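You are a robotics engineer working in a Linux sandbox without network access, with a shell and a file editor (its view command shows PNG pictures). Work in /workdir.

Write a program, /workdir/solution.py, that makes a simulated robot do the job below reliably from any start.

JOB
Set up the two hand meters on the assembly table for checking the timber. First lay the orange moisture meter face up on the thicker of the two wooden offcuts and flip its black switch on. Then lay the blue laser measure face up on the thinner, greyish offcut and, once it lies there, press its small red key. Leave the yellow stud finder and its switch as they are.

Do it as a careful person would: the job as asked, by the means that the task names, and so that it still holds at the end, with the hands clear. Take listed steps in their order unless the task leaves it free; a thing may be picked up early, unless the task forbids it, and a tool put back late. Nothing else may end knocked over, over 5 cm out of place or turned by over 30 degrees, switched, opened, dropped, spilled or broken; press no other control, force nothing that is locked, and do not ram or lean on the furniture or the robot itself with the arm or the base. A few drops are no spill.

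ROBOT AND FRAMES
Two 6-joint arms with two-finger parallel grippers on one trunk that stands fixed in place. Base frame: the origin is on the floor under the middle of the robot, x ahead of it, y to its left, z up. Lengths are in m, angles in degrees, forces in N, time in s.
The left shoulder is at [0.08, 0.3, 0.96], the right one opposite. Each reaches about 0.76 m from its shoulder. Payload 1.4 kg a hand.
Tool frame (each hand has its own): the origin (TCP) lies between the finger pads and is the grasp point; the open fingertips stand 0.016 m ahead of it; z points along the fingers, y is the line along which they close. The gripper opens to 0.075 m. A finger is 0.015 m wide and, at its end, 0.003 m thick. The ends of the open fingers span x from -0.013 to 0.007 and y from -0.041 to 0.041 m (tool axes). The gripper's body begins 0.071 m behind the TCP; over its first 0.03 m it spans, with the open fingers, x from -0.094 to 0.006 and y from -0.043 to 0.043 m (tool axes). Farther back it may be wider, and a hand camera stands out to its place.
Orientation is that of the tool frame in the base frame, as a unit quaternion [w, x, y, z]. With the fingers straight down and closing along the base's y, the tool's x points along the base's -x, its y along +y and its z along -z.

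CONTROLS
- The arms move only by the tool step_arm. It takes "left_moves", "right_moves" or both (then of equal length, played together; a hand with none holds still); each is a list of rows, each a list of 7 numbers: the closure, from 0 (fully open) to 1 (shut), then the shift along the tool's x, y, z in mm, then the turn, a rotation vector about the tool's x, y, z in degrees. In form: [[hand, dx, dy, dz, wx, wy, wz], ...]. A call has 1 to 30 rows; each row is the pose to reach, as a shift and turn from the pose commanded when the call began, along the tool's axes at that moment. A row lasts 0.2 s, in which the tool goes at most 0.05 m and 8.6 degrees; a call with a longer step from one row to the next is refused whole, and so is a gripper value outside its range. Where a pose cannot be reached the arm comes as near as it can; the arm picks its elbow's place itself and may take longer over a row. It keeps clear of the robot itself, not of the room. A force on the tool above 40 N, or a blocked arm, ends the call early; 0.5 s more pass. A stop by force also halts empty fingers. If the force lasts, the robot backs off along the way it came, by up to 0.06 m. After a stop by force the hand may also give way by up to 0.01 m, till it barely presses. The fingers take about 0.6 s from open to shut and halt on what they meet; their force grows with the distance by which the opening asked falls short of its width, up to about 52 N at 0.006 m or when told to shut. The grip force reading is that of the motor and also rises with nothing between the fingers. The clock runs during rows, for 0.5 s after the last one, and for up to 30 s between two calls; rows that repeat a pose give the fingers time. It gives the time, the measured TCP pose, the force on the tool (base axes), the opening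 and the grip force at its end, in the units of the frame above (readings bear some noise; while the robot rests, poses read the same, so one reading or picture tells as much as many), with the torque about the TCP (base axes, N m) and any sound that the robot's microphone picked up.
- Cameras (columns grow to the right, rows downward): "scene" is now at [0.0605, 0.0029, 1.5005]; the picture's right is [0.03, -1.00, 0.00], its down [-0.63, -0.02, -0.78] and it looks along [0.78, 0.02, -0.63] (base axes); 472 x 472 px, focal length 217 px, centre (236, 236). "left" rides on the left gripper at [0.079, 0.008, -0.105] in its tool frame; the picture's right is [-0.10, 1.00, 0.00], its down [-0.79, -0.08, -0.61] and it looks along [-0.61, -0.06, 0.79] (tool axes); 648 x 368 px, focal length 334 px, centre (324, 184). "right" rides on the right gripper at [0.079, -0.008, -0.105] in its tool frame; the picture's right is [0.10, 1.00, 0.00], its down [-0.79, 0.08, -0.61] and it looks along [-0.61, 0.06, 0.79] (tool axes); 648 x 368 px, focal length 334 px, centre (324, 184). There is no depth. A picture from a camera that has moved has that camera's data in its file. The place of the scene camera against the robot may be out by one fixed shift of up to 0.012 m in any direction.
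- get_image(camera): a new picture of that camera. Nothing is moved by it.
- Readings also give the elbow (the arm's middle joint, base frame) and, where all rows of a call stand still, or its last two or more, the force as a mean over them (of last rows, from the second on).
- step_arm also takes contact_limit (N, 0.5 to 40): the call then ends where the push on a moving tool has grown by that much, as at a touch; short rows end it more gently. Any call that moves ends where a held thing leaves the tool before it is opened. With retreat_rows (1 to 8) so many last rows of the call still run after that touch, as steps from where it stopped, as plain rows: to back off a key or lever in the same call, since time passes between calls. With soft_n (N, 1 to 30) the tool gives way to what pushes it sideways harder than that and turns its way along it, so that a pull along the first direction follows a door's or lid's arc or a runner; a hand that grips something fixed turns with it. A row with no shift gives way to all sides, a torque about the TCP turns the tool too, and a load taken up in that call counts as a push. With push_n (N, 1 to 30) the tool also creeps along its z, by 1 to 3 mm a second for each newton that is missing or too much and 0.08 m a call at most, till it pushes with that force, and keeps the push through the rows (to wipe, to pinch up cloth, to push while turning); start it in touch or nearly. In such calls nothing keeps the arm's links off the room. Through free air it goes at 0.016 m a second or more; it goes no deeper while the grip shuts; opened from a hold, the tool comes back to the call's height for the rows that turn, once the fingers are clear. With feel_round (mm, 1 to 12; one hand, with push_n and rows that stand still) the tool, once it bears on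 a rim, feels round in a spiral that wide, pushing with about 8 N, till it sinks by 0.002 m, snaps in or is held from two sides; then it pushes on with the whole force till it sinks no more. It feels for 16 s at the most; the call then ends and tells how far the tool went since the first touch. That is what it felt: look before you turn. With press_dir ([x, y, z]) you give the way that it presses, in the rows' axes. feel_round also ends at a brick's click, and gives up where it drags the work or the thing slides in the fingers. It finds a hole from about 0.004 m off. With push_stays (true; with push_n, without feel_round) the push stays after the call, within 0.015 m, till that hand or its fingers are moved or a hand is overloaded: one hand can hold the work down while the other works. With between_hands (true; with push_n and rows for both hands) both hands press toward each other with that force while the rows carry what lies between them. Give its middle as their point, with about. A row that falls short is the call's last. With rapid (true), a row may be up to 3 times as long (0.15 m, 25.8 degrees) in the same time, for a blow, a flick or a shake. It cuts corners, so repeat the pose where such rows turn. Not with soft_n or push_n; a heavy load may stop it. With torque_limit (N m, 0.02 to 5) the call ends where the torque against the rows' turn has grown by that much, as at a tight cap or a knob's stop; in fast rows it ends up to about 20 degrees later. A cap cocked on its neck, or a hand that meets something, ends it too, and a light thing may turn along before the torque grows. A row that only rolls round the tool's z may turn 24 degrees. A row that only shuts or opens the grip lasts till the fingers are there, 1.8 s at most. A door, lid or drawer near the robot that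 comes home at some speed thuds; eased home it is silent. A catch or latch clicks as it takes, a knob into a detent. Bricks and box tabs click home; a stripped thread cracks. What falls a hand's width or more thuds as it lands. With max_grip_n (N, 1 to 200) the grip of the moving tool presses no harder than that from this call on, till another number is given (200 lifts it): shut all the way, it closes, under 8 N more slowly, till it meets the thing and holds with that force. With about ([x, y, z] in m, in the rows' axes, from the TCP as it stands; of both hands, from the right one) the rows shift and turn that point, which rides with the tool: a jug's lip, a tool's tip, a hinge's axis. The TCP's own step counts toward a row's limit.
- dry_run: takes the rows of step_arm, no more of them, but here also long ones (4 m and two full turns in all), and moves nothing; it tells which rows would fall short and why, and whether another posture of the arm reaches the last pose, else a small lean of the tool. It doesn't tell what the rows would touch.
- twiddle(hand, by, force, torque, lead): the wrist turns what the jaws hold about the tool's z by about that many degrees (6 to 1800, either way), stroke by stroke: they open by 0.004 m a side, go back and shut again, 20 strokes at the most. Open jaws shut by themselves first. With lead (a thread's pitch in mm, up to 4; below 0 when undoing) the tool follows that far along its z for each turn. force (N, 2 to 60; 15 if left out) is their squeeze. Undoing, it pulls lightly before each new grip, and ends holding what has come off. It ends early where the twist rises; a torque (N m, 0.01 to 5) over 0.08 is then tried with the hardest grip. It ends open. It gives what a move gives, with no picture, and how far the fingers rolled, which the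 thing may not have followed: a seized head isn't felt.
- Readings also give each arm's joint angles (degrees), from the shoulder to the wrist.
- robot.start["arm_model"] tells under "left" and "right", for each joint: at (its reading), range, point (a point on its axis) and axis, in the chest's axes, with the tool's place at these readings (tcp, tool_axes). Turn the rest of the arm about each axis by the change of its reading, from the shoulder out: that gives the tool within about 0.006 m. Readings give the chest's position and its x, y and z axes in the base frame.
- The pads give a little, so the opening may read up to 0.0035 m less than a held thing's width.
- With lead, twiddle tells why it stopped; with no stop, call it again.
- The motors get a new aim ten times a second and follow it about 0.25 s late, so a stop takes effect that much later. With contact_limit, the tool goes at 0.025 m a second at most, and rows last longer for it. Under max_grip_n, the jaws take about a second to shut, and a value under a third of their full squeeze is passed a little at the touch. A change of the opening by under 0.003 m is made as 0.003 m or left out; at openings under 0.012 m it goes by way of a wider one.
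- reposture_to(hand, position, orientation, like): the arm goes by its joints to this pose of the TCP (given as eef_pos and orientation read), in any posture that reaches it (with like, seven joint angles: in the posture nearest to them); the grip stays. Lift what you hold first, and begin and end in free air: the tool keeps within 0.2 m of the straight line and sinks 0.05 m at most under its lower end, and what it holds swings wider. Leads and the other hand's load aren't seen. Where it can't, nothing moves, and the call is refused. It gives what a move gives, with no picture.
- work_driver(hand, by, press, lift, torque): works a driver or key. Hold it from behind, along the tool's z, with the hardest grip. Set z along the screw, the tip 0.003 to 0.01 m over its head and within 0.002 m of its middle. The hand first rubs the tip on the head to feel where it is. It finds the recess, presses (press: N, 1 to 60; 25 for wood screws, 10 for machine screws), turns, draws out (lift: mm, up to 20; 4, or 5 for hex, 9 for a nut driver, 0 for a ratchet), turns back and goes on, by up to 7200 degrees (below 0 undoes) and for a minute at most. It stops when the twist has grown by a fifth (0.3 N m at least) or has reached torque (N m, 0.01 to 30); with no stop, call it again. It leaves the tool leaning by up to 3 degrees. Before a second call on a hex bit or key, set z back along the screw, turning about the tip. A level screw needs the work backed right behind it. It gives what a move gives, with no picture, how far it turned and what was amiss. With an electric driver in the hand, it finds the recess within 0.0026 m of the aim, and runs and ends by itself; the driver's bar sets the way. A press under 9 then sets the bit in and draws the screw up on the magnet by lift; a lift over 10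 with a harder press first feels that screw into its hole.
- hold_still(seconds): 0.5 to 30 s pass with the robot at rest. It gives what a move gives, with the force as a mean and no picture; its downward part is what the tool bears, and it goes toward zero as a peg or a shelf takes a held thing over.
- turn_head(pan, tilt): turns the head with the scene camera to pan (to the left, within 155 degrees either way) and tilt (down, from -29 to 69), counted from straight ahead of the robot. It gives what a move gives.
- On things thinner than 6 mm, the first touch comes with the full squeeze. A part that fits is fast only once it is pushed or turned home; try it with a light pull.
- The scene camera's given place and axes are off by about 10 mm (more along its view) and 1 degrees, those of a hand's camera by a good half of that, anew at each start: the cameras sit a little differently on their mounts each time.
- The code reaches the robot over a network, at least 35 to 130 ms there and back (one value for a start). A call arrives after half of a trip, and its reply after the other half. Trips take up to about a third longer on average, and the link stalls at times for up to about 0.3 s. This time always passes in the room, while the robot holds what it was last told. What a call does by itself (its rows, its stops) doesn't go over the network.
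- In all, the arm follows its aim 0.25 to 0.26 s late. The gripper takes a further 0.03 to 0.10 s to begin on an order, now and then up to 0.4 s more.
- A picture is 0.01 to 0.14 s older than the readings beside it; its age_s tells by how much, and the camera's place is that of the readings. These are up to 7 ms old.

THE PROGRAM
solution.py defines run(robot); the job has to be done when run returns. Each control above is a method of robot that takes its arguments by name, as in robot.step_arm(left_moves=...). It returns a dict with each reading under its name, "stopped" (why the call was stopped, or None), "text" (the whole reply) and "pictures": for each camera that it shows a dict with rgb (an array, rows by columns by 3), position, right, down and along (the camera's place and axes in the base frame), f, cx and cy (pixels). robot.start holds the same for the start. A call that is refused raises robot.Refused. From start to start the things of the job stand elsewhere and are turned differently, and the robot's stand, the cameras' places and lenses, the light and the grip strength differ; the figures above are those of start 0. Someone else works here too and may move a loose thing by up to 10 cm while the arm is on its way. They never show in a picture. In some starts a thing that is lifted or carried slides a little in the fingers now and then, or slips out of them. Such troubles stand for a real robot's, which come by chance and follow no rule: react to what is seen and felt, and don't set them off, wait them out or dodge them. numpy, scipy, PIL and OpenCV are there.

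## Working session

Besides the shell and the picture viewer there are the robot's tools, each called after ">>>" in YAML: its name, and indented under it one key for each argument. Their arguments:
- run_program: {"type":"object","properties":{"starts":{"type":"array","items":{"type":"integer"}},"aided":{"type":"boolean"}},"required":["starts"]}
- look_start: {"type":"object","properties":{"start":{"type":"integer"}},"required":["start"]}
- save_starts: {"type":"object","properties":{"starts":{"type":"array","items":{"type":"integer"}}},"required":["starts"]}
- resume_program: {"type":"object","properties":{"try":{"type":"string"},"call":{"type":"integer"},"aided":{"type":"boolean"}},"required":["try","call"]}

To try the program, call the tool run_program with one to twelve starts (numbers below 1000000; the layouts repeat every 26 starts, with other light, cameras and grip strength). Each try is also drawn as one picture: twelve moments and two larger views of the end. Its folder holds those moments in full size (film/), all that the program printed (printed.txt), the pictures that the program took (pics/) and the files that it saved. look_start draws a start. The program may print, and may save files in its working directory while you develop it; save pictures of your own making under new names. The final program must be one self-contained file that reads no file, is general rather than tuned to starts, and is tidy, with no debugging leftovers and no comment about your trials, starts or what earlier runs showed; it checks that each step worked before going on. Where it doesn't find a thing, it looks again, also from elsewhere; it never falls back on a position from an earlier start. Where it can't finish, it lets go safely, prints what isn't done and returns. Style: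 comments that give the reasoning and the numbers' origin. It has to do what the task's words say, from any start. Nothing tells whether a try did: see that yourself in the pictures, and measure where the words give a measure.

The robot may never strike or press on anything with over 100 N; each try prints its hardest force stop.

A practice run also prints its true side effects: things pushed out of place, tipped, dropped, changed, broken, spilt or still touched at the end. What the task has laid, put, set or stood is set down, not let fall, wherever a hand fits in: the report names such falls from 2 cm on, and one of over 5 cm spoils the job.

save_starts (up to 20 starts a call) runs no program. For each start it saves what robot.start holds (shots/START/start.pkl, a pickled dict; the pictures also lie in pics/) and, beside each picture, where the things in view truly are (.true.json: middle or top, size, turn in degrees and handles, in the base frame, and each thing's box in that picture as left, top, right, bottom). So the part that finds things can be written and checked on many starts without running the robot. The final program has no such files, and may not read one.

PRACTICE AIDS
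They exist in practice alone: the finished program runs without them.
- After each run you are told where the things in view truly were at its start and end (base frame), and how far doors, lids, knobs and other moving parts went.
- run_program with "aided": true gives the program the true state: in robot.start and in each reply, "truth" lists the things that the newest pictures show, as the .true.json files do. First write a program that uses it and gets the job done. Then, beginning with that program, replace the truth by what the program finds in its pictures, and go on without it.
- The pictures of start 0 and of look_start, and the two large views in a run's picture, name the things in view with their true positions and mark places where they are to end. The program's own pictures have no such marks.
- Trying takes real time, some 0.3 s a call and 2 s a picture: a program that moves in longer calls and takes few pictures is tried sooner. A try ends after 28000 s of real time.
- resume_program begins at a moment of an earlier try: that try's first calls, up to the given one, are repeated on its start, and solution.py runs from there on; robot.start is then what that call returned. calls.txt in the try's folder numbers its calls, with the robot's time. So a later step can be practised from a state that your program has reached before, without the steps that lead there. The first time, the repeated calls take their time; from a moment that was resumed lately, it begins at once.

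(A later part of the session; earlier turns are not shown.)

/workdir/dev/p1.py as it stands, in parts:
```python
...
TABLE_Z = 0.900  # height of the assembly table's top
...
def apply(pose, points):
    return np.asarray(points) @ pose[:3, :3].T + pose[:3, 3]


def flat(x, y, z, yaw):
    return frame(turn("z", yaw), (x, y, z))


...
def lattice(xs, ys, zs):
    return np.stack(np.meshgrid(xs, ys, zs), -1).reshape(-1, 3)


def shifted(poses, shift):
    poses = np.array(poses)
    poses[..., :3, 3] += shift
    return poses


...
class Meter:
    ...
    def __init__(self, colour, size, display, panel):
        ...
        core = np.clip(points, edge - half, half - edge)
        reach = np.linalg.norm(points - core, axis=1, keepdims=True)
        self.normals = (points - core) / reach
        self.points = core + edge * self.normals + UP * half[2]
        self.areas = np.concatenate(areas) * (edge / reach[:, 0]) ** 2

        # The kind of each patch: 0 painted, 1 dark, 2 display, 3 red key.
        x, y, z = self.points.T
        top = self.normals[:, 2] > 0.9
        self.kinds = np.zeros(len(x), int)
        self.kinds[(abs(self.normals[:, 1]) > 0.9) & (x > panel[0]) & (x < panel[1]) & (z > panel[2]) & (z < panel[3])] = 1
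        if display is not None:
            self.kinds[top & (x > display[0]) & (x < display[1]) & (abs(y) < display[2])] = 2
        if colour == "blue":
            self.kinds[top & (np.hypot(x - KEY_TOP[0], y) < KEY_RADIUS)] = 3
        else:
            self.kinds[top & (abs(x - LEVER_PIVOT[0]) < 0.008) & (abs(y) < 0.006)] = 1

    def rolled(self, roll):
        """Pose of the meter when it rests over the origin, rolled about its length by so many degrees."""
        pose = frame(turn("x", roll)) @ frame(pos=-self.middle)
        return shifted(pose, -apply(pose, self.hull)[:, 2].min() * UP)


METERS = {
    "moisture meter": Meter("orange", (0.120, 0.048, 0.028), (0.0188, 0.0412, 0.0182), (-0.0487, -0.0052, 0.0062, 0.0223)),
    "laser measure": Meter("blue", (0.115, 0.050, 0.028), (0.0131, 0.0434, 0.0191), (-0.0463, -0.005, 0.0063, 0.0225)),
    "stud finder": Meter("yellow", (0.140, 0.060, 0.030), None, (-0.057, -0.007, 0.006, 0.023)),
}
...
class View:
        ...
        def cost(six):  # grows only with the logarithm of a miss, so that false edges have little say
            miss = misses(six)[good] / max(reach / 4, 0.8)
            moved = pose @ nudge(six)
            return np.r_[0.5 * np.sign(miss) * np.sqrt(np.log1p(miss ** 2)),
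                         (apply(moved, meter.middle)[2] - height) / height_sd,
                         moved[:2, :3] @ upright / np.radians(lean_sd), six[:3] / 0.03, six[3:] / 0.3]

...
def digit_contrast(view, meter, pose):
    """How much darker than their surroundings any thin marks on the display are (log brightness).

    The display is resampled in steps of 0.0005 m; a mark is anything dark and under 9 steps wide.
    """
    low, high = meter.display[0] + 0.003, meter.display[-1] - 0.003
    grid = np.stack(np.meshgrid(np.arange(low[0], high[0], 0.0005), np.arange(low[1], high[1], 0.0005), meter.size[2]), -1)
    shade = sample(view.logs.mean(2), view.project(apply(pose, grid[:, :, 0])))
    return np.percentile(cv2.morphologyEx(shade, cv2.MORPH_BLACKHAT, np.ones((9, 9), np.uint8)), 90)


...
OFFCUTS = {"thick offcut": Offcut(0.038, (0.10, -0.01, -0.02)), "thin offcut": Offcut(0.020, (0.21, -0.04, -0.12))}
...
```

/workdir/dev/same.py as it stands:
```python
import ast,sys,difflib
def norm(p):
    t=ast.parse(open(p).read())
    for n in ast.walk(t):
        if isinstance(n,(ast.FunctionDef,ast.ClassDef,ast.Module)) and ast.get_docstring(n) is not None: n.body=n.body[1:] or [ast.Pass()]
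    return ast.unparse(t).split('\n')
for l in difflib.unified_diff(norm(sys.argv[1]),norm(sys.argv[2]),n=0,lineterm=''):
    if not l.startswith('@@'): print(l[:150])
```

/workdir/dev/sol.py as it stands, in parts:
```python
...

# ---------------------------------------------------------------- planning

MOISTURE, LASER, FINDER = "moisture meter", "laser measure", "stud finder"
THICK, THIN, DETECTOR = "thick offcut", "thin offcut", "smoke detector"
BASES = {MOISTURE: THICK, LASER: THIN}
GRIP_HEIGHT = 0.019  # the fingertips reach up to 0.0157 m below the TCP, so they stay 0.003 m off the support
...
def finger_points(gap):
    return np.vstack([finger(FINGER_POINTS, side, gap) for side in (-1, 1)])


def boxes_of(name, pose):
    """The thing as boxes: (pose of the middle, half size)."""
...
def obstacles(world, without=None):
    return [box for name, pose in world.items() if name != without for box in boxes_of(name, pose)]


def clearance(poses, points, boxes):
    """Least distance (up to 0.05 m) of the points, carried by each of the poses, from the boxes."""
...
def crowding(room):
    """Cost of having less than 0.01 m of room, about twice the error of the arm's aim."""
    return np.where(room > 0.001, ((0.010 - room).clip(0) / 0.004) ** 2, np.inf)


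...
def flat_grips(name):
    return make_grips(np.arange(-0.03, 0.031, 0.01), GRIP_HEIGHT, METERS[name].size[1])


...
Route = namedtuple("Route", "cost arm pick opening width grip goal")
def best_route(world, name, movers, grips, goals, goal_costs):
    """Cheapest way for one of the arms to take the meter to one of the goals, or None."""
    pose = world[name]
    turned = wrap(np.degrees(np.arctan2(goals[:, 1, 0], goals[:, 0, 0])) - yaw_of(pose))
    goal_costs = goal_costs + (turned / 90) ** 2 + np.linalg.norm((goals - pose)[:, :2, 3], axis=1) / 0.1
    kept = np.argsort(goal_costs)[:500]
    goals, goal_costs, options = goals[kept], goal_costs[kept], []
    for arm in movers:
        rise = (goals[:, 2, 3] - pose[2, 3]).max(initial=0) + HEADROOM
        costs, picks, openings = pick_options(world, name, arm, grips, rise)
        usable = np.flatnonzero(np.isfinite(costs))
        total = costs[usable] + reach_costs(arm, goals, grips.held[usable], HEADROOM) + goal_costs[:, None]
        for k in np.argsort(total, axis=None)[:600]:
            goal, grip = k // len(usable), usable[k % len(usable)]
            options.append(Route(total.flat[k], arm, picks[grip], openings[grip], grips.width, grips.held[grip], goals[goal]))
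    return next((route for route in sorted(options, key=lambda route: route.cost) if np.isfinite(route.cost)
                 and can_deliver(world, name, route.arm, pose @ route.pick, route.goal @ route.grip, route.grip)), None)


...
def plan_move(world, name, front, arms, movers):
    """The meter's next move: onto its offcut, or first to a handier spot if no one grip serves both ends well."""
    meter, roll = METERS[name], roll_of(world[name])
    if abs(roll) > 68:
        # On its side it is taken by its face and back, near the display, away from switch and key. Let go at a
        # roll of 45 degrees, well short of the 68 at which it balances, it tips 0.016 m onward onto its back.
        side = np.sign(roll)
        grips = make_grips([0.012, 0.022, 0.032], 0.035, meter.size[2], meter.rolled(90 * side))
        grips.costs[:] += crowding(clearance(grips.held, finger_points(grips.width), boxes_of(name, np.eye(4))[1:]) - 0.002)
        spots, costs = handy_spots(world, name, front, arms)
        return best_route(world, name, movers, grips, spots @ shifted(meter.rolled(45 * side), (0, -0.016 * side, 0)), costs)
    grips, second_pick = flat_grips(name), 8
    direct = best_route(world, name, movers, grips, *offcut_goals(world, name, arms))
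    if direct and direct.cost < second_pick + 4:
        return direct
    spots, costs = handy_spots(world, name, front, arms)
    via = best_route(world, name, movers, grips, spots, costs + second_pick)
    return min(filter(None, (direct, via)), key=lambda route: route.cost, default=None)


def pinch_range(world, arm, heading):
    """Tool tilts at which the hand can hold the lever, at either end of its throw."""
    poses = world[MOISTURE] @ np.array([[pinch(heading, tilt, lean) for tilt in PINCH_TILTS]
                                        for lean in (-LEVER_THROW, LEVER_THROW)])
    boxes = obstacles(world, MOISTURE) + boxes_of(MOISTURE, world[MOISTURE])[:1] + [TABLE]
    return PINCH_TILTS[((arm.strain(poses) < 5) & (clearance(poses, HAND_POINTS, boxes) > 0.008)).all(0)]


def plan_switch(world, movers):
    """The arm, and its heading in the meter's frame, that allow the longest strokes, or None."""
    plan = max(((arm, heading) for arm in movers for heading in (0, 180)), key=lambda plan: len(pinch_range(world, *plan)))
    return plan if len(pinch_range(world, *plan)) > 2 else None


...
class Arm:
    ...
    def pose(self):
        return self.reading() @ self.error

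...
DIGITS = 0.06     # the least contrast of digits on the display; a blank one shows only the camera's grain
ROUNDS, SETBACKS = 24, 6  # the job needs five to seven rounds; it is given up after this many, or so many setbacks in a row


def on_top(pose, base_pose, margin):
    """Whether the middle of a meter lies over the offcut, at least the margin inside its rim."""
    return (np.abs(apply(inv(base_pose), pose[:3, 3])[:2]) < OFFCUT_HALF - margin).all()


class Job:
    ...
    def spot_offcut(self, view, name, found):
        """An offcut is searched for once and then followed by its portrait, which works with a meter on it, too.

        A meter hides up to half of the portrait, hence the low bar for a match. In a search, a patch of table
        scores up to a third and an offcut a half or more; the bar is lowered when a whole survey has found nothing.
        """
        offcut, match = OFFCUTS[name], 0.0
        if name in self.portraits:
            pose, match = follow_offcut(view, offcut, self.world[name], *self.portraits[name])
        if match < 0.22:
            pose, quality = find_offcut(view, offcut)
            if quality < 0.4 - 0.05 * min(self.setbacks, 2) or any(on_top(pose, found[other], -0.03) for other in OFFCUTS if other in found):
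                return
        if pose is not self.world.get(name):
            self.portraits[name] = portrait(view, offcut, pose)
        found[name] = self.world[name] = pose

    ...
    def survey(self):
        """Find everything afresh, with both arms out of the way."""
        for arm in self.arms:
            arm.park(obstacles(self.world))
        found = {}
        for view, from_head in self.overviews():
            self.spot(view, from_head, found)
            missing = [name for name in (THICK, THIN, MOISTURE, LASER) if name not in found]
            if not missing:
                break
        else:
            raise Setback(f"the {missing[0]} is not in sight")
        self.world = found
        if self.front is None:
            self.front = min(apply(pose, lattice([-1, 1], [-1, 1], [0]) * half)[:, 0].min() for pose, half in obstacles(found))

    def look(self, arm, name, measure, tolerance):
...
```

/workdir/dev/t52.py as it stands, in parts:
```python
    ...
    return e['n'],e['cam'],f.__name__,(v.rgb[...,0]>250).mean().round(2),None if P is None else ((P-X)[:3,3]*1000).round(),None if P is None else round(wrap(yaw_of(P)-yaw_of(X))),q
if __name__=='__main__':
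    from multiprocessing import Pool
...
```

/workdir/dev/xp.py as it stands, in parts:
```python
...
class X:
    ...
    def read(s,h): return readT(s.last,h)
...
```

```bash
cd /workdir/dev && cp sol.py old/sol_a.py && cat > c3.py <<'EOF'
def edit(f,*pairs):
    s=open(f).read()
    for a,b in pairs:
        assert s.count(a)==1,(s.count(a),a)
        s=s.replace(a,b)
    open(f,'w').write(s)
if __name__=='__main__':
  edit('p1.py',
('''        self.kinds[(abs(self.normals[:, 1]) > 0.9) & (x''','''        self.kinds[flank & (x'''),
('''        top = self.normals[:, 2] > 0.9
''','''        top, flank = self.normals[:, 2] > 0.9, abs(self.normals[:, 1]) > 0.9
'''),
('''(0.120, 0.048, 0.028), (0.0188, 0.0412, 0.0182), (''','''(0.120, 0.048, 0.028), (0.0188, 0.0412, 0.0182),
                            ('''),
('''(0.115, 0.050, 0.028), (0.0131, 0.0434, 0.0191), (''','''(0.115, 0.050, 0.028), (0.0131, 0.0434, 0.0191),
                           ('''),
('''    grid = np.stack(np.meshgrid(np.arange(low[0], high[0], 0.0005), np.arange(low[1], high[1], 0.0005), meter.size[2]), -1)
''','''    grid = np.stack(np.meshgrid(*[np.arange(low[k], high[k], 0.0005) for k in (0, 1)], meter.size[2]), -1)
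'''))
  edit('p3.py',
('''            options.append(Route(total.flat[k], arm, picks[grip], openings[grip], grips.width, grips.held[grip], goals[goal]))
''','''            options.append(Route(total.flat[k], arm, picks[grip], openings[grip], grips.width, grips.held[grip],
                                 goals[goal]))
'''),
('''        grips.costs[:] += crowding(clearance(grips.held, finger_points(grips.width), boxes_of(name, np.eye(4))[1:]) - 0.002)
''','''        control = boxes_of(name, np.eye(4))[1:]
        grips.costs[:] += crowding(clearance(grips.held, finger_points(grips.width), control) - 0.002)
'''),
('''        return best_route(world, name, movers, grips, spots @ shifted(meter.rolled(45 * side), (0, -0.016 * side, 0)), costs)
''','''        tipping = shifted(meter.rolled(45 * side), (0, -0.016 * side, 0))
        return best_route(world, name, movers, grips, spots @ tipping, costs)
'''),
('''    plan = max(((arm, heading) for arm in movers for heading in (0, 180)), key=lambda plan: len(pinch_range(world, *plan)))
''','''    plans = [(arm, heading) for arm in movers for heading in (0, 180)]
    plan = max(plans, key=lambda plan: len(pinch_range(world, *plan)))
'''),
('''    grips, second_pick = flat_grips(name), 8
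''','''    grips, second_pick = flat_grips(name), 8  # a second pick costs as much as a clearly awkward grip
'''),
('''# ---------------------------------------------------------------- planning
''','''# ---------------------------------------------------------------- planning

# The things lie near the end of the arms' reach, so grips and places are chosen together, by least cost. Costs are
# squares of deviations from the ideal, each scaled so that 1 is a mild nuisance; what cannot be done is infinite.
'''))
  edit('p4.py',
('''ROUNDS, SETBACKS = 24, 6  # the job needs five to seven rounds; it is given up after this many, or so many setbacks in a row
''','''ROUNDS = 24       # an undisturbed job needs five to seven
SETBACKS = 6      # so many in a row, and the job is given up
'''),
('''            if quality < 0.4 - 0.05 * min(self.setbacks, 2) or any(on_top(pose, found[other], -0.03) for other in OFFCUTS if other in found):
''','''            taken = any(on_top(pose, found[other], -0.03) for other in OFFCUTS if other in found)
            if taken or quality < 0.4 - 0.05 * min(self.setbacks, 2):
'''),
('''            self.front = min(apply(pose, lattice([-1, 1], [-1, 1], [0]) * half)[:, 0].min() for pose, half in obstacles(found))
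''','''            corners = lattice([-1, 1], [-1, 1], [0])
            self.front = min(apply(pose, corners * half)[:, 0].min() for pose, half in obstacles(found))
'''),
('''        return pose[2, 2] > 0.995 and abs(pose[2, 3] - TABLE_Z - OFFCUTS[BASES[name]].height) < 0.008 \\
            and on_top(pose, base, 0.005) and (name in self.operated or on_top(pose, base, 0.015) and on_top(control, base, 0.01))
''','''        level = pose[2, 2] > 0.995 and abs(pose[2, 3] - TABLE_Z - OFFCUTS[BASES[name]].height) < 0.008
        if name in self.operated:
            return level and on_top(pose, base, 0.005)
        return level and on_top(pose, base, 0.015) and on_top(control, base, 0.01)
'''))
EOF
python3 c3.py && python3 build.py dbg.py && python3 same.py old/sol_a.py sol.py | wc -l && python3 -c "import sol"
```

```text
31
```

>>> run_program:
  starts: [234,235,236,237,238,239,240,241,242]

```text
start 234: the program ran to its end; ended at 165 s after 94 calls; force stops 0; side effects: none; picture: runs/029_start234/film.png
truly, at the start (base frame, m): moisture meter middle [0.597, -0.01, 0.914], turned 62.0 degrees; stud offcut middle [0.58, -0.127, 0.919], turned 0.0 degrees; moisture meter switch middle [0.625, -0.025, 0.939], turned to -0.0 degrees (shut 0.0, open 50.0); laser measure middle [0.551, 0.094, 0.914], turned 99.0 degrees; floor plank offcut middle [0.538, 0.264, 0.91], turned 176.0 degrees; stud finder middle [0.71, 0.063, 0.915], turned 0.0 degrees; smoke detector test button middle [0.578, -0.277, 0.94], slid to -0.0 (shut 0.0, open 0.004); smoke detector middle [0.61, -0.277, 0.918], turned -90.0 degrees; smoke detector battery cover middle [0.634, -0.277, 0.939], turned to -0.0 degrees (shut 0.0, open 110.0); wire nut middle [0.536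, -0.287, 0.687], turned -73.0 degrees; wire nut middle [0.537, -0.325, 0.687], turned -104.0 degrees; wire nut middle [0.534, -0.251, 0.687], turned -81.0 degrees; nine volt battery middle [0.571, -0.481, 0.908], turned -70.0 degrees; wire nut middle [0.534, -0.219, 0.687], turned -90.0 degrees; dry cell middle [0.557, -0.166, 0.681], turned -89.0 degrees; batteries drawer middle [0.654, -0.2, 0.7], slid to 0.0 (shut 0.0, open 0.34)
truly, at the end (base frame, m): moisture meter middle [0.577, -0.127, 0.952], turned 88.0 degrees; stud offcut middle [0.58, -0.127, 0.919], turned 0.0 degrees; laser measure middle [0.535, 0.264, 0.934], turned 86.0 degrees; floor plank offcut middle [0.538, 0.264, 0.91], turned 176.0 degrees; laser measure m button middle [0.547, 0.263, 0.952], slid to -0.0 (shut 0.0, open 0.004); stud finder middle [0.71, 0.063, 0.915], turned 0.0 degrees; nine volt battery middle [0.571, -0.481, 0.908], turned -70.0 degrees; smoke detector test button middle [0.578, -0.277, 0.94], slid to -0.0 (shut 0.0, open 0.004); dust cloth middle [0.624, 0.549, 0.902], its own corners [[0.494, 0.666, 0.901], [0.505, 0.427, 0.902], [0.747, 0.437, 0.901], [0.735, 0.672, 0.901]], 100% lying open; smoke detector middle [0.61, -0.277, 0.918], turned -90.0 degrees; smoke detector battery cover middle [0.634, -0.277, 0.939], turned to -0.0 degrees (shut 0.0, open 110.0)
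truly, parts that move: moisture meter switch turns from 0 (shut) to 50 (open) degrees: -0 at the start, -0 to 50 on the way, 50 at the end; smoke detector test button slides from 0 (shut) to 4 (open) mm: -0 at the start, -0 to -0 on the way, -0 at the end; smoke detector battery cover turns from 0 (shut) to 110 (open) degrees: -0 at the start, -0 to -0 on the way, -0 at the end; batteries drawer slides from 0 (shut) to 340 (open) mm: 0 at the start, 0 to 0 on the way, 0 at the end; laser measure m button slides from 0 (shut) to 4 (open) mm: -0 at the start, -0 to 4 on the way, -0 at the end; stud finder switch turns from 0 (shut) to 50 (open) degrees: -0 at the start, -0 to -0 on the way, -0 at the end; bulb test board switch turns from 0 (shut) to 50 (open) degrees: -0 at the start, -0 to -0 on the way, -0 at the end

start 235: the program ran to its end; ended at 194 s after 105 calls; force stops 0; side effects: none; picture: runs/029_start235/film.png
truly, at the start (base frame, m): moisture meter middle [0.54, 0.014, 0.914], turned -133.0 degrees; stud offcut middle [0.556, -0.125, 0.919], turned 172.0 degrees; laser measure middle [0.511, 0.13, 0.914], turned -90.0 degrees; floor plank offcut middle [0.502, 0.354, 0.91], turned -91.0 degrees; stud finder middle [0.662, 0.089, 0.915], turned -175.0 degrees; smoke detector test button middle [0.529, -0.27, 0.94], slid to -0.0 (shut 0.0, open 0.004); smoke detector middle [0.561, -0.27, 0.918], turned -90.0 degrees; smoke detector battery cover middle [0.585, -0.27, 0.939], turned to -0.0 degrees (shut 0.0, open 110.0); dry cell middle [0.557, -0.116, 0.681], turned -89.0 degrees; batteries drawer middle [0.654, -0.15, 0.7], slid to 0.0 (shut 0.0, open 0.34); dry cell middle [0.558, -0.043, 0.681], turned -87.0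 degrees; dry cell middle [0.558, 0.027, 0.681], turned -86.0 degrees; dust cloth middle [0.624, 0.599, 0.902], its own corners [[0.494, 0.716, 0.901], [0.505, 0.477, 0.902], [0.747, 0.487, 0.901], [0.735, 0.722, 0.901]], 100% lying open; work gloves middle [0.723, -0.551, 0.913], turned -2.0 degrees
truly, at the end (base frame, m): moisture meter middle [0.541, -0.132, 0.952], turned -108.0 degrees; stud offcut middle [0.556, -0.125, 0.919], turned 172.0 degrees; moisture meter switch middle [0.52, -0.126, 0.977], turned to 50.0 degrees (shut 0.0, open 50.0); laser measure middle [0.503, 0.356, 0.934], turned -13.0 degrees; floor plank offcut middle [0.502, 0.354, 0.91], turned -91.0 degrees; laser measure m button middle [0.5, 0.345, 0.952], slid to -0.0 (shut 0.0, open 0.004); stud finder middle [0.662, 0.089, 0.915], turned -175.0 degrees; nine volt battery middle [0.571, -0.431, 0.908], turned -70.0 degrees; smoke detector test button middle [0.529, -0.27, 0.94], slid to -0.0 (shut 0.0, open 0.004); smoke detector middle [0.561, -0.27, 0.918], turned -90.0 degrees; smoke detector battery cover middle [0.585, -0.27, 0.939], turned to -0.0 degrees (shut 0.0, open 110.0); dust cloth middle [0.624, 0.599, 0.902], its own corners [[0.494, 0.716, 0.901], [0.505, 0.477, 0.902], [0.747, 0.487, 0.901], [0.735, 0.722, 0.901]], 100% lying open
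truly, parts that move: smoke detector test button slides from 0 (shut) to 4 (open) mm: -0 at the start, -0 to -0 on the way, -0 at the end; smoke detector battery cover turns from 0 (shut) to 110 (open) degrees: -0 at the start, -0 to -0 on the way, -0 at the end; batteries drawer slides from 0 (shut) to 340 (open) mm: 0 at the start, 0 to 0 on the way, 0 at the end; moisture meter switch turns from 0 (shut) to 50 (open) degrees: -0 at the start, -0 to 50 on the way, 50 at the end; laser measure m button slides from 0 (shut) to 4 (open) mm: -0 at the start, -0 to 4 on the way, -0 at the end; stud finder switch turns from 0 (shut) to 50 (open) degrees: -0 at the start, -0 to -0 on the way, -0 at the end; bulb test board switch turns from 0 (shut) to 50 (open) degrees: -0 at the start, -0 to -0 on the way, -0 at the end; tag printer print button slides from 0 (shut) to 4 (open) mm: -0 at the start, -0 to -0 on the way, -0 at the end
Setback: the laser measure has been moved.

start 236: the program ran to its end; ended at 211 s after 119 calls; force stops 0; side effects: none; picture: runs/029_start236/film.png
truly, at the start (base frame, m): moisture meter middle [0.56, -0.005, 0.914], turned 108.0 degrees; stud offcut middle [0.563, -0.136, 0.919], turned 8.0 degrees; moisture meter switch middle [0.591, 0.005, 0.939], turned to -0.0 degrees (shut 0.0, open 50.0); laser measure middle [0.603, 0.151, 0.914], turned -102.0 degrees; floor plank offcut middle [0.658, 0.305, 0.91], turned 160.0 degrees; stud finder middle [0.723, 0.022, 0.915], turned -3.0 degrees; smoke detector test button middle [0.578, -0.29, 0.94], slid to -0.0 (shut 0.0, open 0.004); smoke detector middle [0.61, -0.29, 0.918], turned -90.0 degrees; smoke detector battery cover middle [0.634, -0.29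, 0.939], turned to -0.0 degrees (shut 0.0, open 110.0); batteries drawer middle [0.654, -0.2, 0.7], slid to 0.0 (shut 0.0, open 0.34); dry cell middle [0.558, -0.093, 0.681], turned -87.0 degrees; dust cloth middle [0.624, 0.549, 0.902], its own corners [[0.494, 0.666, 0.901], [0.505, 0.427, 0.902], [0.747, 0.437, 0.901], [0.735, 0.672, 0.901]], 100% lying open; dry cell middle [0.558, -0.023, 0.681], turned -86.0 degrees; work gloves middle [0.723, -0.601, 0.913], turned -2.0 degrees
truly, at the end (base frame, m): moisture meter middle [0.553, -0.133, 0.952], turned 98.0 degrees; stud offcut middle [0.563, -0.136, 0.919], turned 8.0 degrees; laser measure middle [0.629, 0.31, 0.934], turned -108.0 degrees; floor plank offcut middle [0.658, 0.305, 0.91], turned 160.0 degrees; laser measure m button middle [0.618, 0.313, 0.952], slid to -0.0 (shut 0.0, open 0.004); stud finder middle [0.723, 0.022, 0.915], turned -3.0 degrees; nine volt battery middle [0.571, -0.481, 0.908], turned -70.0 degrees; smoke detector test button middle [0.578, -0.29, 0.94], slid to -0.0 (shut 0.0, open 0.004); dust cloth middle [0.624, 0.549, 0.902], its own corners [[0.494, 0.666, 0.901], [0.505, 0.427, 0.902], [0.747, 0.437, 0.901], [0.735, 0.672, 0.901]], 100% lying open; smoke detector middle [0.61, -0.29, 0.918], turned -90.0 degrees; smoke detector battery cover middle [0.634, -0.29, 0.939], turned to -0.0 degrees (shut 0.0, open 110.0)
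truly, parts that move: moisture meter switch turns from 0 (shut) to 50 (open) degrees: -0 at the start, -0 to 50 on the way, 50 at the end; smoke detector test button slides from 0 (shut) to 4 (open) mm: -0 at the start, -0 to -0 on the way, -0 at the end; smoke detector battery cover turns from 0 (shut) to 110 (open) degrees: -0 at the start, -0 to -0 on the way, -0 at the end; batteries drawer slides from 0 (shut) to 340 (open) mm: 0 at the start, 0 to 0 on the way, 0 at the end; laser measure m button slides from 0 (shut) to 4 (open) mm: -0 at the start, -0 to 0.9 on the way, -0 at the end; stud finder switch turns from 0 (shut) to 50 (open) degrees: -0 at the start, -0 to -0 on the way, -0 at the end; bulb test board switch turns from 0 (shut) to 50 (open) degrees: -0 at the start, -0 to -0 on the way, -0 at the end; tag printer cover turns from 0 (shut) to 90 (open) degrees: -0 at the start, -0 to -0 on the way, -0 at the end
Setback: the key did not take.
Setback: the key did not take.

start 237: the program ran to its end; ended at 204 s after 112 calls; force stops 0; side effects: none; picture: runs/029_start237/film.png
truly, at the start (base frame, m): moisture meter middle [0.498, -0.005, 0.914], turned 89.0 degrees; stud offcut middle [0.548, -0.118, 0.919], turned 178.0 degrees; moisture meter switch middle [0.53, -0.005, 0.939], turned to -0.0 degrees (shut 0.0, open 50.0); laser measure middle [0.541, 0.144, 0.914], turned -25.0 degrees; floor plank offcut middle [0.602, 0.287, 0.91], turned -167.0 degrees; stud finder middle [0.684, 0.113, 0.915], turned -147.0 degrees; smoke detector test button middle [0.536, -0.27, 0.94], slid to -0.0 (shut 0.0, open 0.004); smoke detector middle [0.568, -0.27, 0.918], turned -90.0 degrees; smoke detector battery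 cover middle [0.592, -0.27, 0.939], turned to -0.0 degrees (shut 0.0, open 110.0); dry cell middle [0.557, -0.116, 0.681], turned -89.0 degrees; batteries drawer middle [0.654, -0.15, 0.7], slid to 0.0 (shut 0.0, open 0.34); dry cell middle [0.558, -0.043, 0.681], turned -87.0 degrees; dust cloth middle [0.624, 0.599, 0.902], its own corners [[0.494, 0.716, 0.901], [0.505, 0.477, 0.902], [0.747, 0.487, 0.901], [0.735, 0.722, 0.901]], 100% lying open; dry cell middle [0.558, 0.027, 0.681], turned -86.0 degrees; work gloves middle [0.723, -0.551, 0.913], turned -2.0 degrees
truly, at the end (base frame, m): moisture meter middle [0.541, -0.107, 0.952], turned 89.0 degrees; stud offcut middle [0.548, -0.118, 0.919], turned 178.0 degrees; laser measure middle [0.611, 0.276, 0.934], turned -74.0 degrees; floor plank offcut middle [0.602, 0.287, 0.91], turned -167.0 degrees; laser measure m button middle [0.6, 0.273, 0.952], slid to -0.0 (shut 0.0, open 0.004); stud finder middle [0.684, 0.113, 0.915], turned -147.0 degrees; nine volt battery middle [0.571, -0.431, 0.908], turned -70.0 degrees; smoke detector test button middle [0.536, -0.27, 0.94], slid to -0.0 (shut 0.0, open 0.004); smoke detector middle [0.568, -0.27, 0.918], turned -90.0 degrees; smoke detector battery cover middle [0.592, -0.27, 0.939], turned to -0.0 degrees (shut 0.0, open 110.0); dust cloth middle [0.624, 0.599, 0.902], its own corners [[0.494, 0.716, 0.901], [0.505, 0.477, 0.902], [0.747, 0.487, 0.901], [0.735, 0.722, 0.901]], 100% lying open
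truly, parts that move: moisture meter switch turns from 0 (shut) to 50 (open) degrees: -0 at the start, -0 to 50 on the way, 50 at the end; smoke detector test button slides from 0 (shut) to 4 (open) mm: -0 at the start, -0 to -0 on the way, -0 at the end; smoke detector battery cover turns from 0 (shut) to 110 (open) degrees: -0 at the start, -0 to -0 on the way, -0 at the end; batteries drawer slides from 0 (shut) to 340 (open) mm: 0 at the start, 0 to 0 on the way, 0 at the end; stud finder switch turns from 0 (shut) to 50 (open) degrees: -0 at the start, -0 to -0 on the way, -0 at the end; bulb test board switch turns from 0 (shut) to 50 (open) degrees: -0 at the start, -0 to -0 on the way, -0 at the end; laser measure m button slides from 0 (shut) to 4 (open) mm: -0 at the start, -0 to 4 on the way, -0 at the end; tag printer print button slides from 0 (shut) to 4 (open) mm: -0 at the start, -0 to -0 on the way, -0 at the end
Setback: the moisture meter has been moved.

start 238: the program ran to its end; ended at 159 s after 84 calls; force stops 0; side effects: none; picture: runs/029_start238/film.png
truly, at the start (base frame, m): moisture meter middle [0.539, -0.04, 0.914], turned 171.0 degrees; stud offcut middle [0.53, -0.17, 0.919], turned 0.0 degrees; laser measure middle [0.501, 0.118, 0.914], turned -107.0 degrees; floor plank offcut middle [0.602, 0.255, 0.91], turned 7.0 degrees; stud finder middle [0.682, -0.025, 0.915], turned -152.0 degrees; smoke detector middle [0.56, -0.32, 0.918], turned -90.0 degrees; smoke detector battery cover middle [0.584, -0.32, 0.939], turned to -0.0 degrees (shut 0.0, open 110.0); nine volt battery middle [0.571, -0.481, 0.908], turned -70.0 degrees; dry cell middle [0.557, -0.166, 0.681], turned -89.0 degrees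; batteries drawer middle [0.654, -0.2, 0.7], slid to 0.0 (shut 0.0, open 0.34); dry cell middle [0.558, -0.093, 0.681], turned -87.0 degrees; dust cloth middle [0.624, 0.549, 0.902], its own corners [[0.494, 0.666, 0.901], [0.505, 0.427, 0.902], [0.747, 0.437, 0.901], [0.735, 0.672, 0.901]], 100% lying open; dry cell middle [0.558, -0.023, 0.681], turned -86.0 degrees; work gloves middle [0.723, -0.601, 0.913], turned -2.0 degrees
truly, at the end (base frame, m): moisture meter middle [0.53, -0.175, 0.952], turned 96.0 degrees; stud offcut middle [0.53, -0.17, 0.919], turned 0.0 degrees; laser measure middle [0.603, 0.255, 0.934], turned -81.0 degrees; floor plank offcut middle [0.602, 0.255, 0.91], turned 7.0 degrees; laser measure m button middle [0.591, 0.253, 0.952], slid to -0.0 (shut 0.0, open 0.004); stud finder middle [0.682, -0.025, 0.915], turned -152.0 degrees; nine volt battery middle [0.571, -0.481, 0.908], turned -70.0 degrees; smoke detector middle [0.56, -0.32, 0.918], turned -90.0 degrees; smoke detector battery cover middle [0.584, -0.32, 0.939], turned to -0.0 degrees (shut 0.0, open 110.0); dust cloth middle [0.624, 0.549, 0.902], its own corners [[0.494, 0.666, 0.901], [0.505, 0.427, 0.902], [0.747, 0.437, 0.901], [0.735, 0.672, 0.901]], 100% lying open
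truly, parts that move: smoke detector battery cover turns from 0 (shut) to 110 (open) degrees: -0 at the start, -0 to -0 on the way, -0 at the end; batteries drawer slides from 0 (shut) to 340 (open) mm: 0 at the start, 0 to 0 on the way, 0 at the end; moisture meter switch turns from 0 (shut) to 50 (open) degrees: -0 at the start, -0 to 50 on the way, 50 at the end; laser measure m button slides from 0 (shut) to 4 (open) mm: -0 at the start, -0 to 4 on the way, -0 at the end; stud finder switch turns from 0 (shut) to 50 (open) degrees: -0 at the start, -0 to -0 on the way, -0 at the end; bulb test board switch turns from 0 (shut) to 50 (open) degrees: -0 at the start, -0 to -0 on the way, -0 at the end; smoke detector test button slides from 0 (shut) to 4 (open) mm: -0 at the start, -0 to -0 on the way, -0 at the end; tag printer print button slides from 0 (shut) to 4 (open) mm: -0 at the start, -0 to -0 on the way, -0 at the end

start 239: the program ran to its end; ended at 153 s after 83 calls; force stops 0; side effects: none; picture: runs/029_start239/film.png
truly, at the start (base frame, m): moisture meter middle [0.627, -0.153, 0.914], turned 76.0 degrees; stud offcut middle [0.574, -0.275, 0.919], turned 172.0 degrees; laser measure middle [0.523, -0.04, 0.914], turned -68.0 degrees; floor plank offcut middle [0.508, 0.136, 0.91], turned -72.0 degrees; stud finder middle [0.745, -0.165, 0.915], turned -3.0 degrees; dust cloth middle [0.624, 0.449, 0.902], its own corners [[0.494, 0.566, 0.901], [0.505, 0.327, 0.902], [0.747, 0.337, 0.901], [0.735, 0.572, 0.901]], 100% lying open; smoke detector middle [0.61, -0.472, 0.918], turned -90.0 degrees; smoke detector battery cover middle [0.634, -0.472, 0.939], turned to -0.0 degrees (shut 0.0, open 110.0); batteries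 drawer middle [0.654, -0.3, 0.7], slid to 0.0 (shut 0.0, open 0.34)
truly, at the end (base frame, m): moisture meter middle [0.566, -0.272, 0.952], turned 82.0 degrees; stud offcut middle [0.574, -0.275, 0.919], turned 172.0 degrees; moisture meter switch middle [0.587, -0.275, 0.977], turned to 50.0 degrees (shut 0.0, open 50.0); laser measure middle [0.528, 0.12, 0.934], turned -161.0 degrees; floor plank offcut middle [0.508, 0.136, 0.91], turned -72.0 degrees; laser measure m button middle [0.524, 0.131, 0.952], slid to -0.0 (shut 0.0, open 0.004); stud finder middle [0.745, -0.165, 0.915], turned -3.0 degrees; smoke detector test button middle [0.578, -0.472, 0.94], slid to -0.0 (shut 0.0, open 0.004); nine volt battery middle [0.571, -0.581, 0.908], turned -70.0 degrees; smoke detector middle [0.61, -0.472, 0.918], turned -90.0 degrees; dust cloth middle [0.624, 0.449, 0.902], its own corners [[0.494, 0.566, 0.901], [0.505, 0.327, 0.902], [0.747, 0.337, 0.901], [0.735, 0.572, 0.901]], 100% lying open; smoke detector battery cover middle [0.634, -0.472, 0.939], turned to -0.0 degrees (shut 0.0, open 110.0)
truly, parts that move: smoke detector battery cover turns from 0 (shut) to 110 (open) degrees: -0 at the start, -0 to -0 on the way, -0 at the end; batteries drawer slides from 0 (shut) to 340 (open) mm: 0 at the start, 0 to 0 on the way, 0 at the end; moisture meter switch turns from 0 (shut) to 50 (open) degrees: -0 at the start, -0 to 50 on the way, 50 at the end; laser measure m button slides from 0 (shut) to 4 (open) mm: -0 at the start, -0 to 4 on the way, -0 at the end; stud finder switch turns from 0 (shut) to 50 (open) degrees: -0 at the start, -0 to -0 on the way, -0 at the end; bulb test board switch turns from 0 (shut) to 50 (open) degrees: -0 at the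 start, -0 to -0 on the way, -0 at the end; smoke detector test button slides from 0 (shut) to 4 (open) mm: -0 at the start, -0 to -0 on the way, -0 at the end; tag printer print button slides from 0 (shut) to 4 (open) mm: -0 at the start, -0 to -0 on the way, -0 at the end

start 240: the program ran to its end; ended at 207 s after 105 calls; force stops 0; side effects: none; picture: runs/029_start240/film.png
truly, at the start (base frame, m): moisture meter middle [0.518, -0.066, 0.914], turned 78.0 degrees; stud offcut middle [0.59, -0.193, 0.919], turned 2.0 degrees; moisture meter switch middle [0.55, -0.072, 0.939], turned to -0.0 degrees (shut 0.0, open 50.0); laser measure middle [0.536, 0.066, 0.914], turned -111.0 degrees; floor plank offcut middle [0.587, 0.292, 0.91], turned 127.0 degrees; stud finder middle [0.725, -0.055, 0.915], turned -43.0 degrees; smoke detector test button middle [0.578, -0.373, 0.94], slid to -0.0 (shut 0.0, open 0.004); smoke detector middle [0.61, -0.373, 0.918], turned -90.0 degrees; dust cloth middle [0.624, 0.549, 0.902], its own corners [[0.494, 0.666, 0.901], [0.505, 0.427, 0.902], [0.747, 0.437, 0.901], [0.735, 0.672, 0.901]], 100% lying open; smoke detector battery cover middle [0.634, -0.373, 0.939], turned to -0.0 degrees (shut 0.0, open 110.0); dry cell middle [0.557, -0.166, 0.681], turned -89.0 degrees; dry cell middle [0.558, -0.093, 0.681], turned -87.0 degrees; batteries drawer middle [0.654, -0.2, 0.7], slid to 0.0 (shut 0.0, open 0.34)
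truly, at the end (base frame, m): moisture meter middle [0.565, -0.191, 0.952], turned 92.0 degrees; stud offcut middle [0.59, -0.193, 0.919], turned 2.0 degrees; laser measure middle [0.585, 0.298, 0.934], turned -144.0 degrees; floor plank offcut middle [0.587, 0.292, 0.91], turned 127.0 degrees; laser measure m button middle [0.578, 0.308, 0.952], slid to -0.0 (shut 0.0, open 0.004); stud finder middle [0.725, -0.055, 0.915], turned -43.0 degrees; nine volt battery middle [0.571, -0.481, 0.908], turned -70.0 degrees; smoke detector test button middle [0.578, -0.373, 0.94], slid to -0.0 (shut 0.0, open 0.004); smoke detector middle [0.61, -0.373, 0.918], turned -90.0 degrees; dust cloth middle [0.624, 0.549, 0.902], its own corners [[0.494, 0.666, 0.901], [0.505, 0.427, 0.902], [0.747, 0.437, 0.901], [0.735, 0.672, 0.901]], 100% lying open; smoke detector battery cover middle [0.634, -0.373, 0.939], turned to -0.0 degrees (shut 0.0, open 110.0)
truly, parts that move: moisture meter switch turns from 0 (shut) to 50 (open) degrees: -0 at the start, -0 to 50 on the way, 50 at the end; smoke detector test button slides from 0 (shut) to 4 (open) mm: -0 at the start, -0 to -0 on the way, -0 at the end; smoke detector battery cover turns from 0 (shut) to 110 (open) degrees: -0 at the start, -0 to -0 on the way, -0 at the end; batteries drawer slides from 0 (shut) to 340 (open) mm: 0 at the start, 0 to 0 on the way, 0 at the end; laser measure m button slides from 0 (shut) to 4 (open) mm: -0 at the start, -0 to 4 on the way, -0 at the end; stud finder switch turns from 0 (shut) to 50 (open) degrees: -0 at the start, -0 to -0 on the way, -0 at the end; bulb test board switch turns from 0 (shut) to 50 (open) degrees: -0 at the start, -0 to -0 on the way, -0 at the end; tag printer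 print button slides from 0 (shut) to 4 (open) mm: -0 at the start, -0 to -0 on the way, -0 at the end
Setback: the thick offcut is not in sight.

start 241: the program ran to its end; ended at 216 s after 117 calls; force stops 0; side effects: none; picture: runs/029_start241/film.png
truly, at the start (base frame, m): moisture meter middle [0.561, 0.084, 0.914], turned -93.0 degrees; stud offcut middle [0.673, -0.054, 0.919], turned 165.0 degrees; laser measure middle [0.5, 0.189, 0.914], turned -133.0 degrees; floor plank offcut middle [0.675, 0.353, 0.91], turned -167.0 degrees; stud finder middle [0.698, 0.149, 0.915], turned 4.0 degrees; smoke detector test button middle [0.578, -0.231, 0.94], slid to -0.0 (shut 0.0, open 0.004); smoke detector middle [0.61, -0.231, 0.918], turned -90.0 degrees; wire nut middle [0.537, -0.325, 0.687], turned -104.0 degrees; nine volt battery middle [0.571, -0.481, 0.908], turned -70.0 degrees; smoke detector battery cover middle [0.634, -0.231, 0.939], turned to -0.0 degrees (shut 0.0, open 110.0); dry cell middle [0.557, -0.166, 0.681], turned -89.0 degrees; batteries drawer middle [0.654, -0.2, 0.7], slid to 0.0 (shut 0.0, open 0.34); dry cell middle [0.558, -0.093, 0.681], turned -87.0 degrees; dust cloth middle [0.624, 0.549, 0.902], its own corners [[0.494, 0.666, 0.901], [0.505, 0.427, 0.902], [0.747, 0.437, 0.901], [0.735, 0.672, 0.901]], 100% lying open; dry cell middle [0.558, -0.023, 0.681], turned -86.0 degrees; work gloves middle [0.723, -0.601, 0.913], turned -2.0 degrees
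truly, at the end (base frame, m): moisture meter middle [0.634, -0.041, 0.952], turned -93.0 degrees; stud offcut middle [0.673, -0.054, 0.919], turned 165.0 degrees; laser measure middle [0.663, 0.354, 0.934], turned -76.0 degrees; floor plank offcut middle [0.675, 0.353, 0.91], turned -167.0 degrees; laser measure m button middle [0.651, 0.351, 0.952], slid to -0.0 (shut 0.0, open 0.004); stud finder middle [0.698, 0.149, 0.915], turned 4.0 degrees; nine volt battery middle [0.571, -0.481, 0.908], turned -70.0 degrees; dust cloth middle [0.624, 0.549, 0.902], its own corners [[0.494, 0.666, 0.901], [0.505, 0.427, 0.902], [0.747, 0.437, 0.901], [0.735, 0.672, 0.901]], 100% lying open; smoke detector middle [0.61, -0.231, 0.918], turned -90.0 degrees
truly, parts that move: smoke detector test button slides from 0 (shut) to 4 (open) mm: -0 at the start, -0 to -0 on the way, -0 at the end; smoke detector battery cover turns from 0 (shut) to 110 (open) degrees: -0 at the start, -0 to -0 on the way, -0 at the end; batteries drawer slides from 0 (shut) to 340 (open) mm: 0 at the start, 0 to 0 on the way, 0 at the end; laser measure m button slides from 0 (shut) to 4 (open) mm: -0 at the start, -0 to 4 on the way, -0 at the end; moisture meter switch turns from 0 (shut) to 50 (open) degrees: -0 at the start, -0 to 44 on the way, 43.6 at the end; stud finder switch turns from 0 (shut) to 50 (open) degrees: -0 at the start, -0 to -0 on the way, -0 at the end; bulb test board switch turns from 0 (shut) to 50 (open) degrees: -0 at the start, -0 to -0 on the way, -0 at the end; tag printer print button slides from 0 (shut) to 4 (open) mm: -0 at the start, -0 to -0 on the way, -0 at the end
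Setback: the thick offcut is not in sight.

start 242: the program ran to its end; ended at 164 s after 93 calls; force stops 0; side effects: none; picture: runs/029_start242/film.png
truly, at the start (base frame, m): moisture meter middle [0.554, -0.025, 0.914], turned 129.0 degrees; stud offcut middle [0.554, -0.17, 0.919], turned 0.0 degrees; laser measure middle [0.592, 0.101, 0.914], turned -74.0 degrees; floor plank offcut middle [0.614, 0.24, 0.91], turned 2.0 degrees; stud finder middle [0.725, -0.011, 0.915], turned -166.0 degrees; smoke detector middle [0.584, -0.32, 0.918], turned -90.0 degrees; smoke detector battery cover middle [0.608, -0.32, 0.939], turned to -0.0 degrees (shut 0.0, open 110.0); wire nut middle [0.536, -0.287, 0.687], turned -73.0 degrees; wire nut middle [0.537, -0.325, 0.687], turned -104.0 degrees; dry cell middle [0.557, -0.166, 0.681], turned -89.0 degrees; batteries drawer middle [0.654, -0.2, 0.7], slid to 0.0 (shut 0.0, open 0.34); dry cell middle [0.558, -0.093, 0.681], turned -87.0 degrees; dust cloth middle [0.624, 0.549, 0.902], its own corners [[0.494, 0.666, 0.901], [0.505, 0.427, 0.902], [0.747, 0.437, 0.901], [0.735, 0.672, 0.901]], 100% lying open; dry cell middle [0.558, -0.023, 0.681], turned -86.0 degrees; work gloves middle [0.723, -0.601, 0.913], turned -2.0 degrees
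truly, at the end (base frame, m): moisture meter middle [0.55, -0.166, 0.952], turned 89.0 degrees; stud offcut middle [0.554, -0.17, 0.919], turned 0.0 degrees; moisture meter switch middle [0.572, -0.167, 0.977], turned to 50.0 degrees (shut 0.0, open 50.0); laser measure middle [0.581, 0.248, 0.934], turned -86.0 degrees; floor plank offcut middle [0.614, 0.24, 0.91], turned 2.0 degrees; laser measure m button middle [0.569, 0.247, 0.952], slid to -0.0 (shut 0.0, open 0.004); stud finder middle [0.725, -0.011, 0.915], turned -166.0 degrees; nine volt battery middle [0.571, -0.481, 0.908], turned -70.0 degrees; smoke detector middle [0.584, -0.32, 0.918], turned -90.0 degrees; smoke detector battery cover middle [0.608, -0.32, 0.939], turned to -0.0 degrees (shut 0.0, open 110.0); dust cloth middle [0.624, 0.549, 0.902], its own corners [[0.494, 0.666, 0.901], [0.505, 0.427, 0.902], [0.747, 0.437, 0.901], [0.735, 0.672, 0.901]], 100% lying open
truly, parts that move: smoke detector battery cover turns from 0 (shut) to 110 (open) degrees: -0 at the start, -0 to -0 on the way, -0 at the end; batteries drawer slides from 0 (shut) to 340 (open) mm: 0 at the start, 0 to 0 on the way, 0 at the end; moisture meter switch turns from 0 (shut) to 50 (open) degrees: -0 at the start, -0 to 50 on the way, 50 at the end; laser measure m button slides from 0 (shut) to 4 (open) mm: -0 at the start, -0 to 4 on the way, -0 at the end; stud finder switch turns from 0 (shut) to 50 (open) degrees: -0 at the start, -0 to -0 on the way, -0 at the end; bulb test board switch turns from 0 (shut) to 50 (open) degrees: -0 at the start, -0 to -0 on the way, -0 at the end; smoke detector test button slides from 0 (shut) to 4 (open) mm: -0 at the start, -0 to -0 on the way, -0 at the end; tag printer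 print button slides from 0 (shut) to 4 (open) mm: -0 at the start, -0 to -0 on the way, -0 at the end
Setback: the laser measure has been moved.
```

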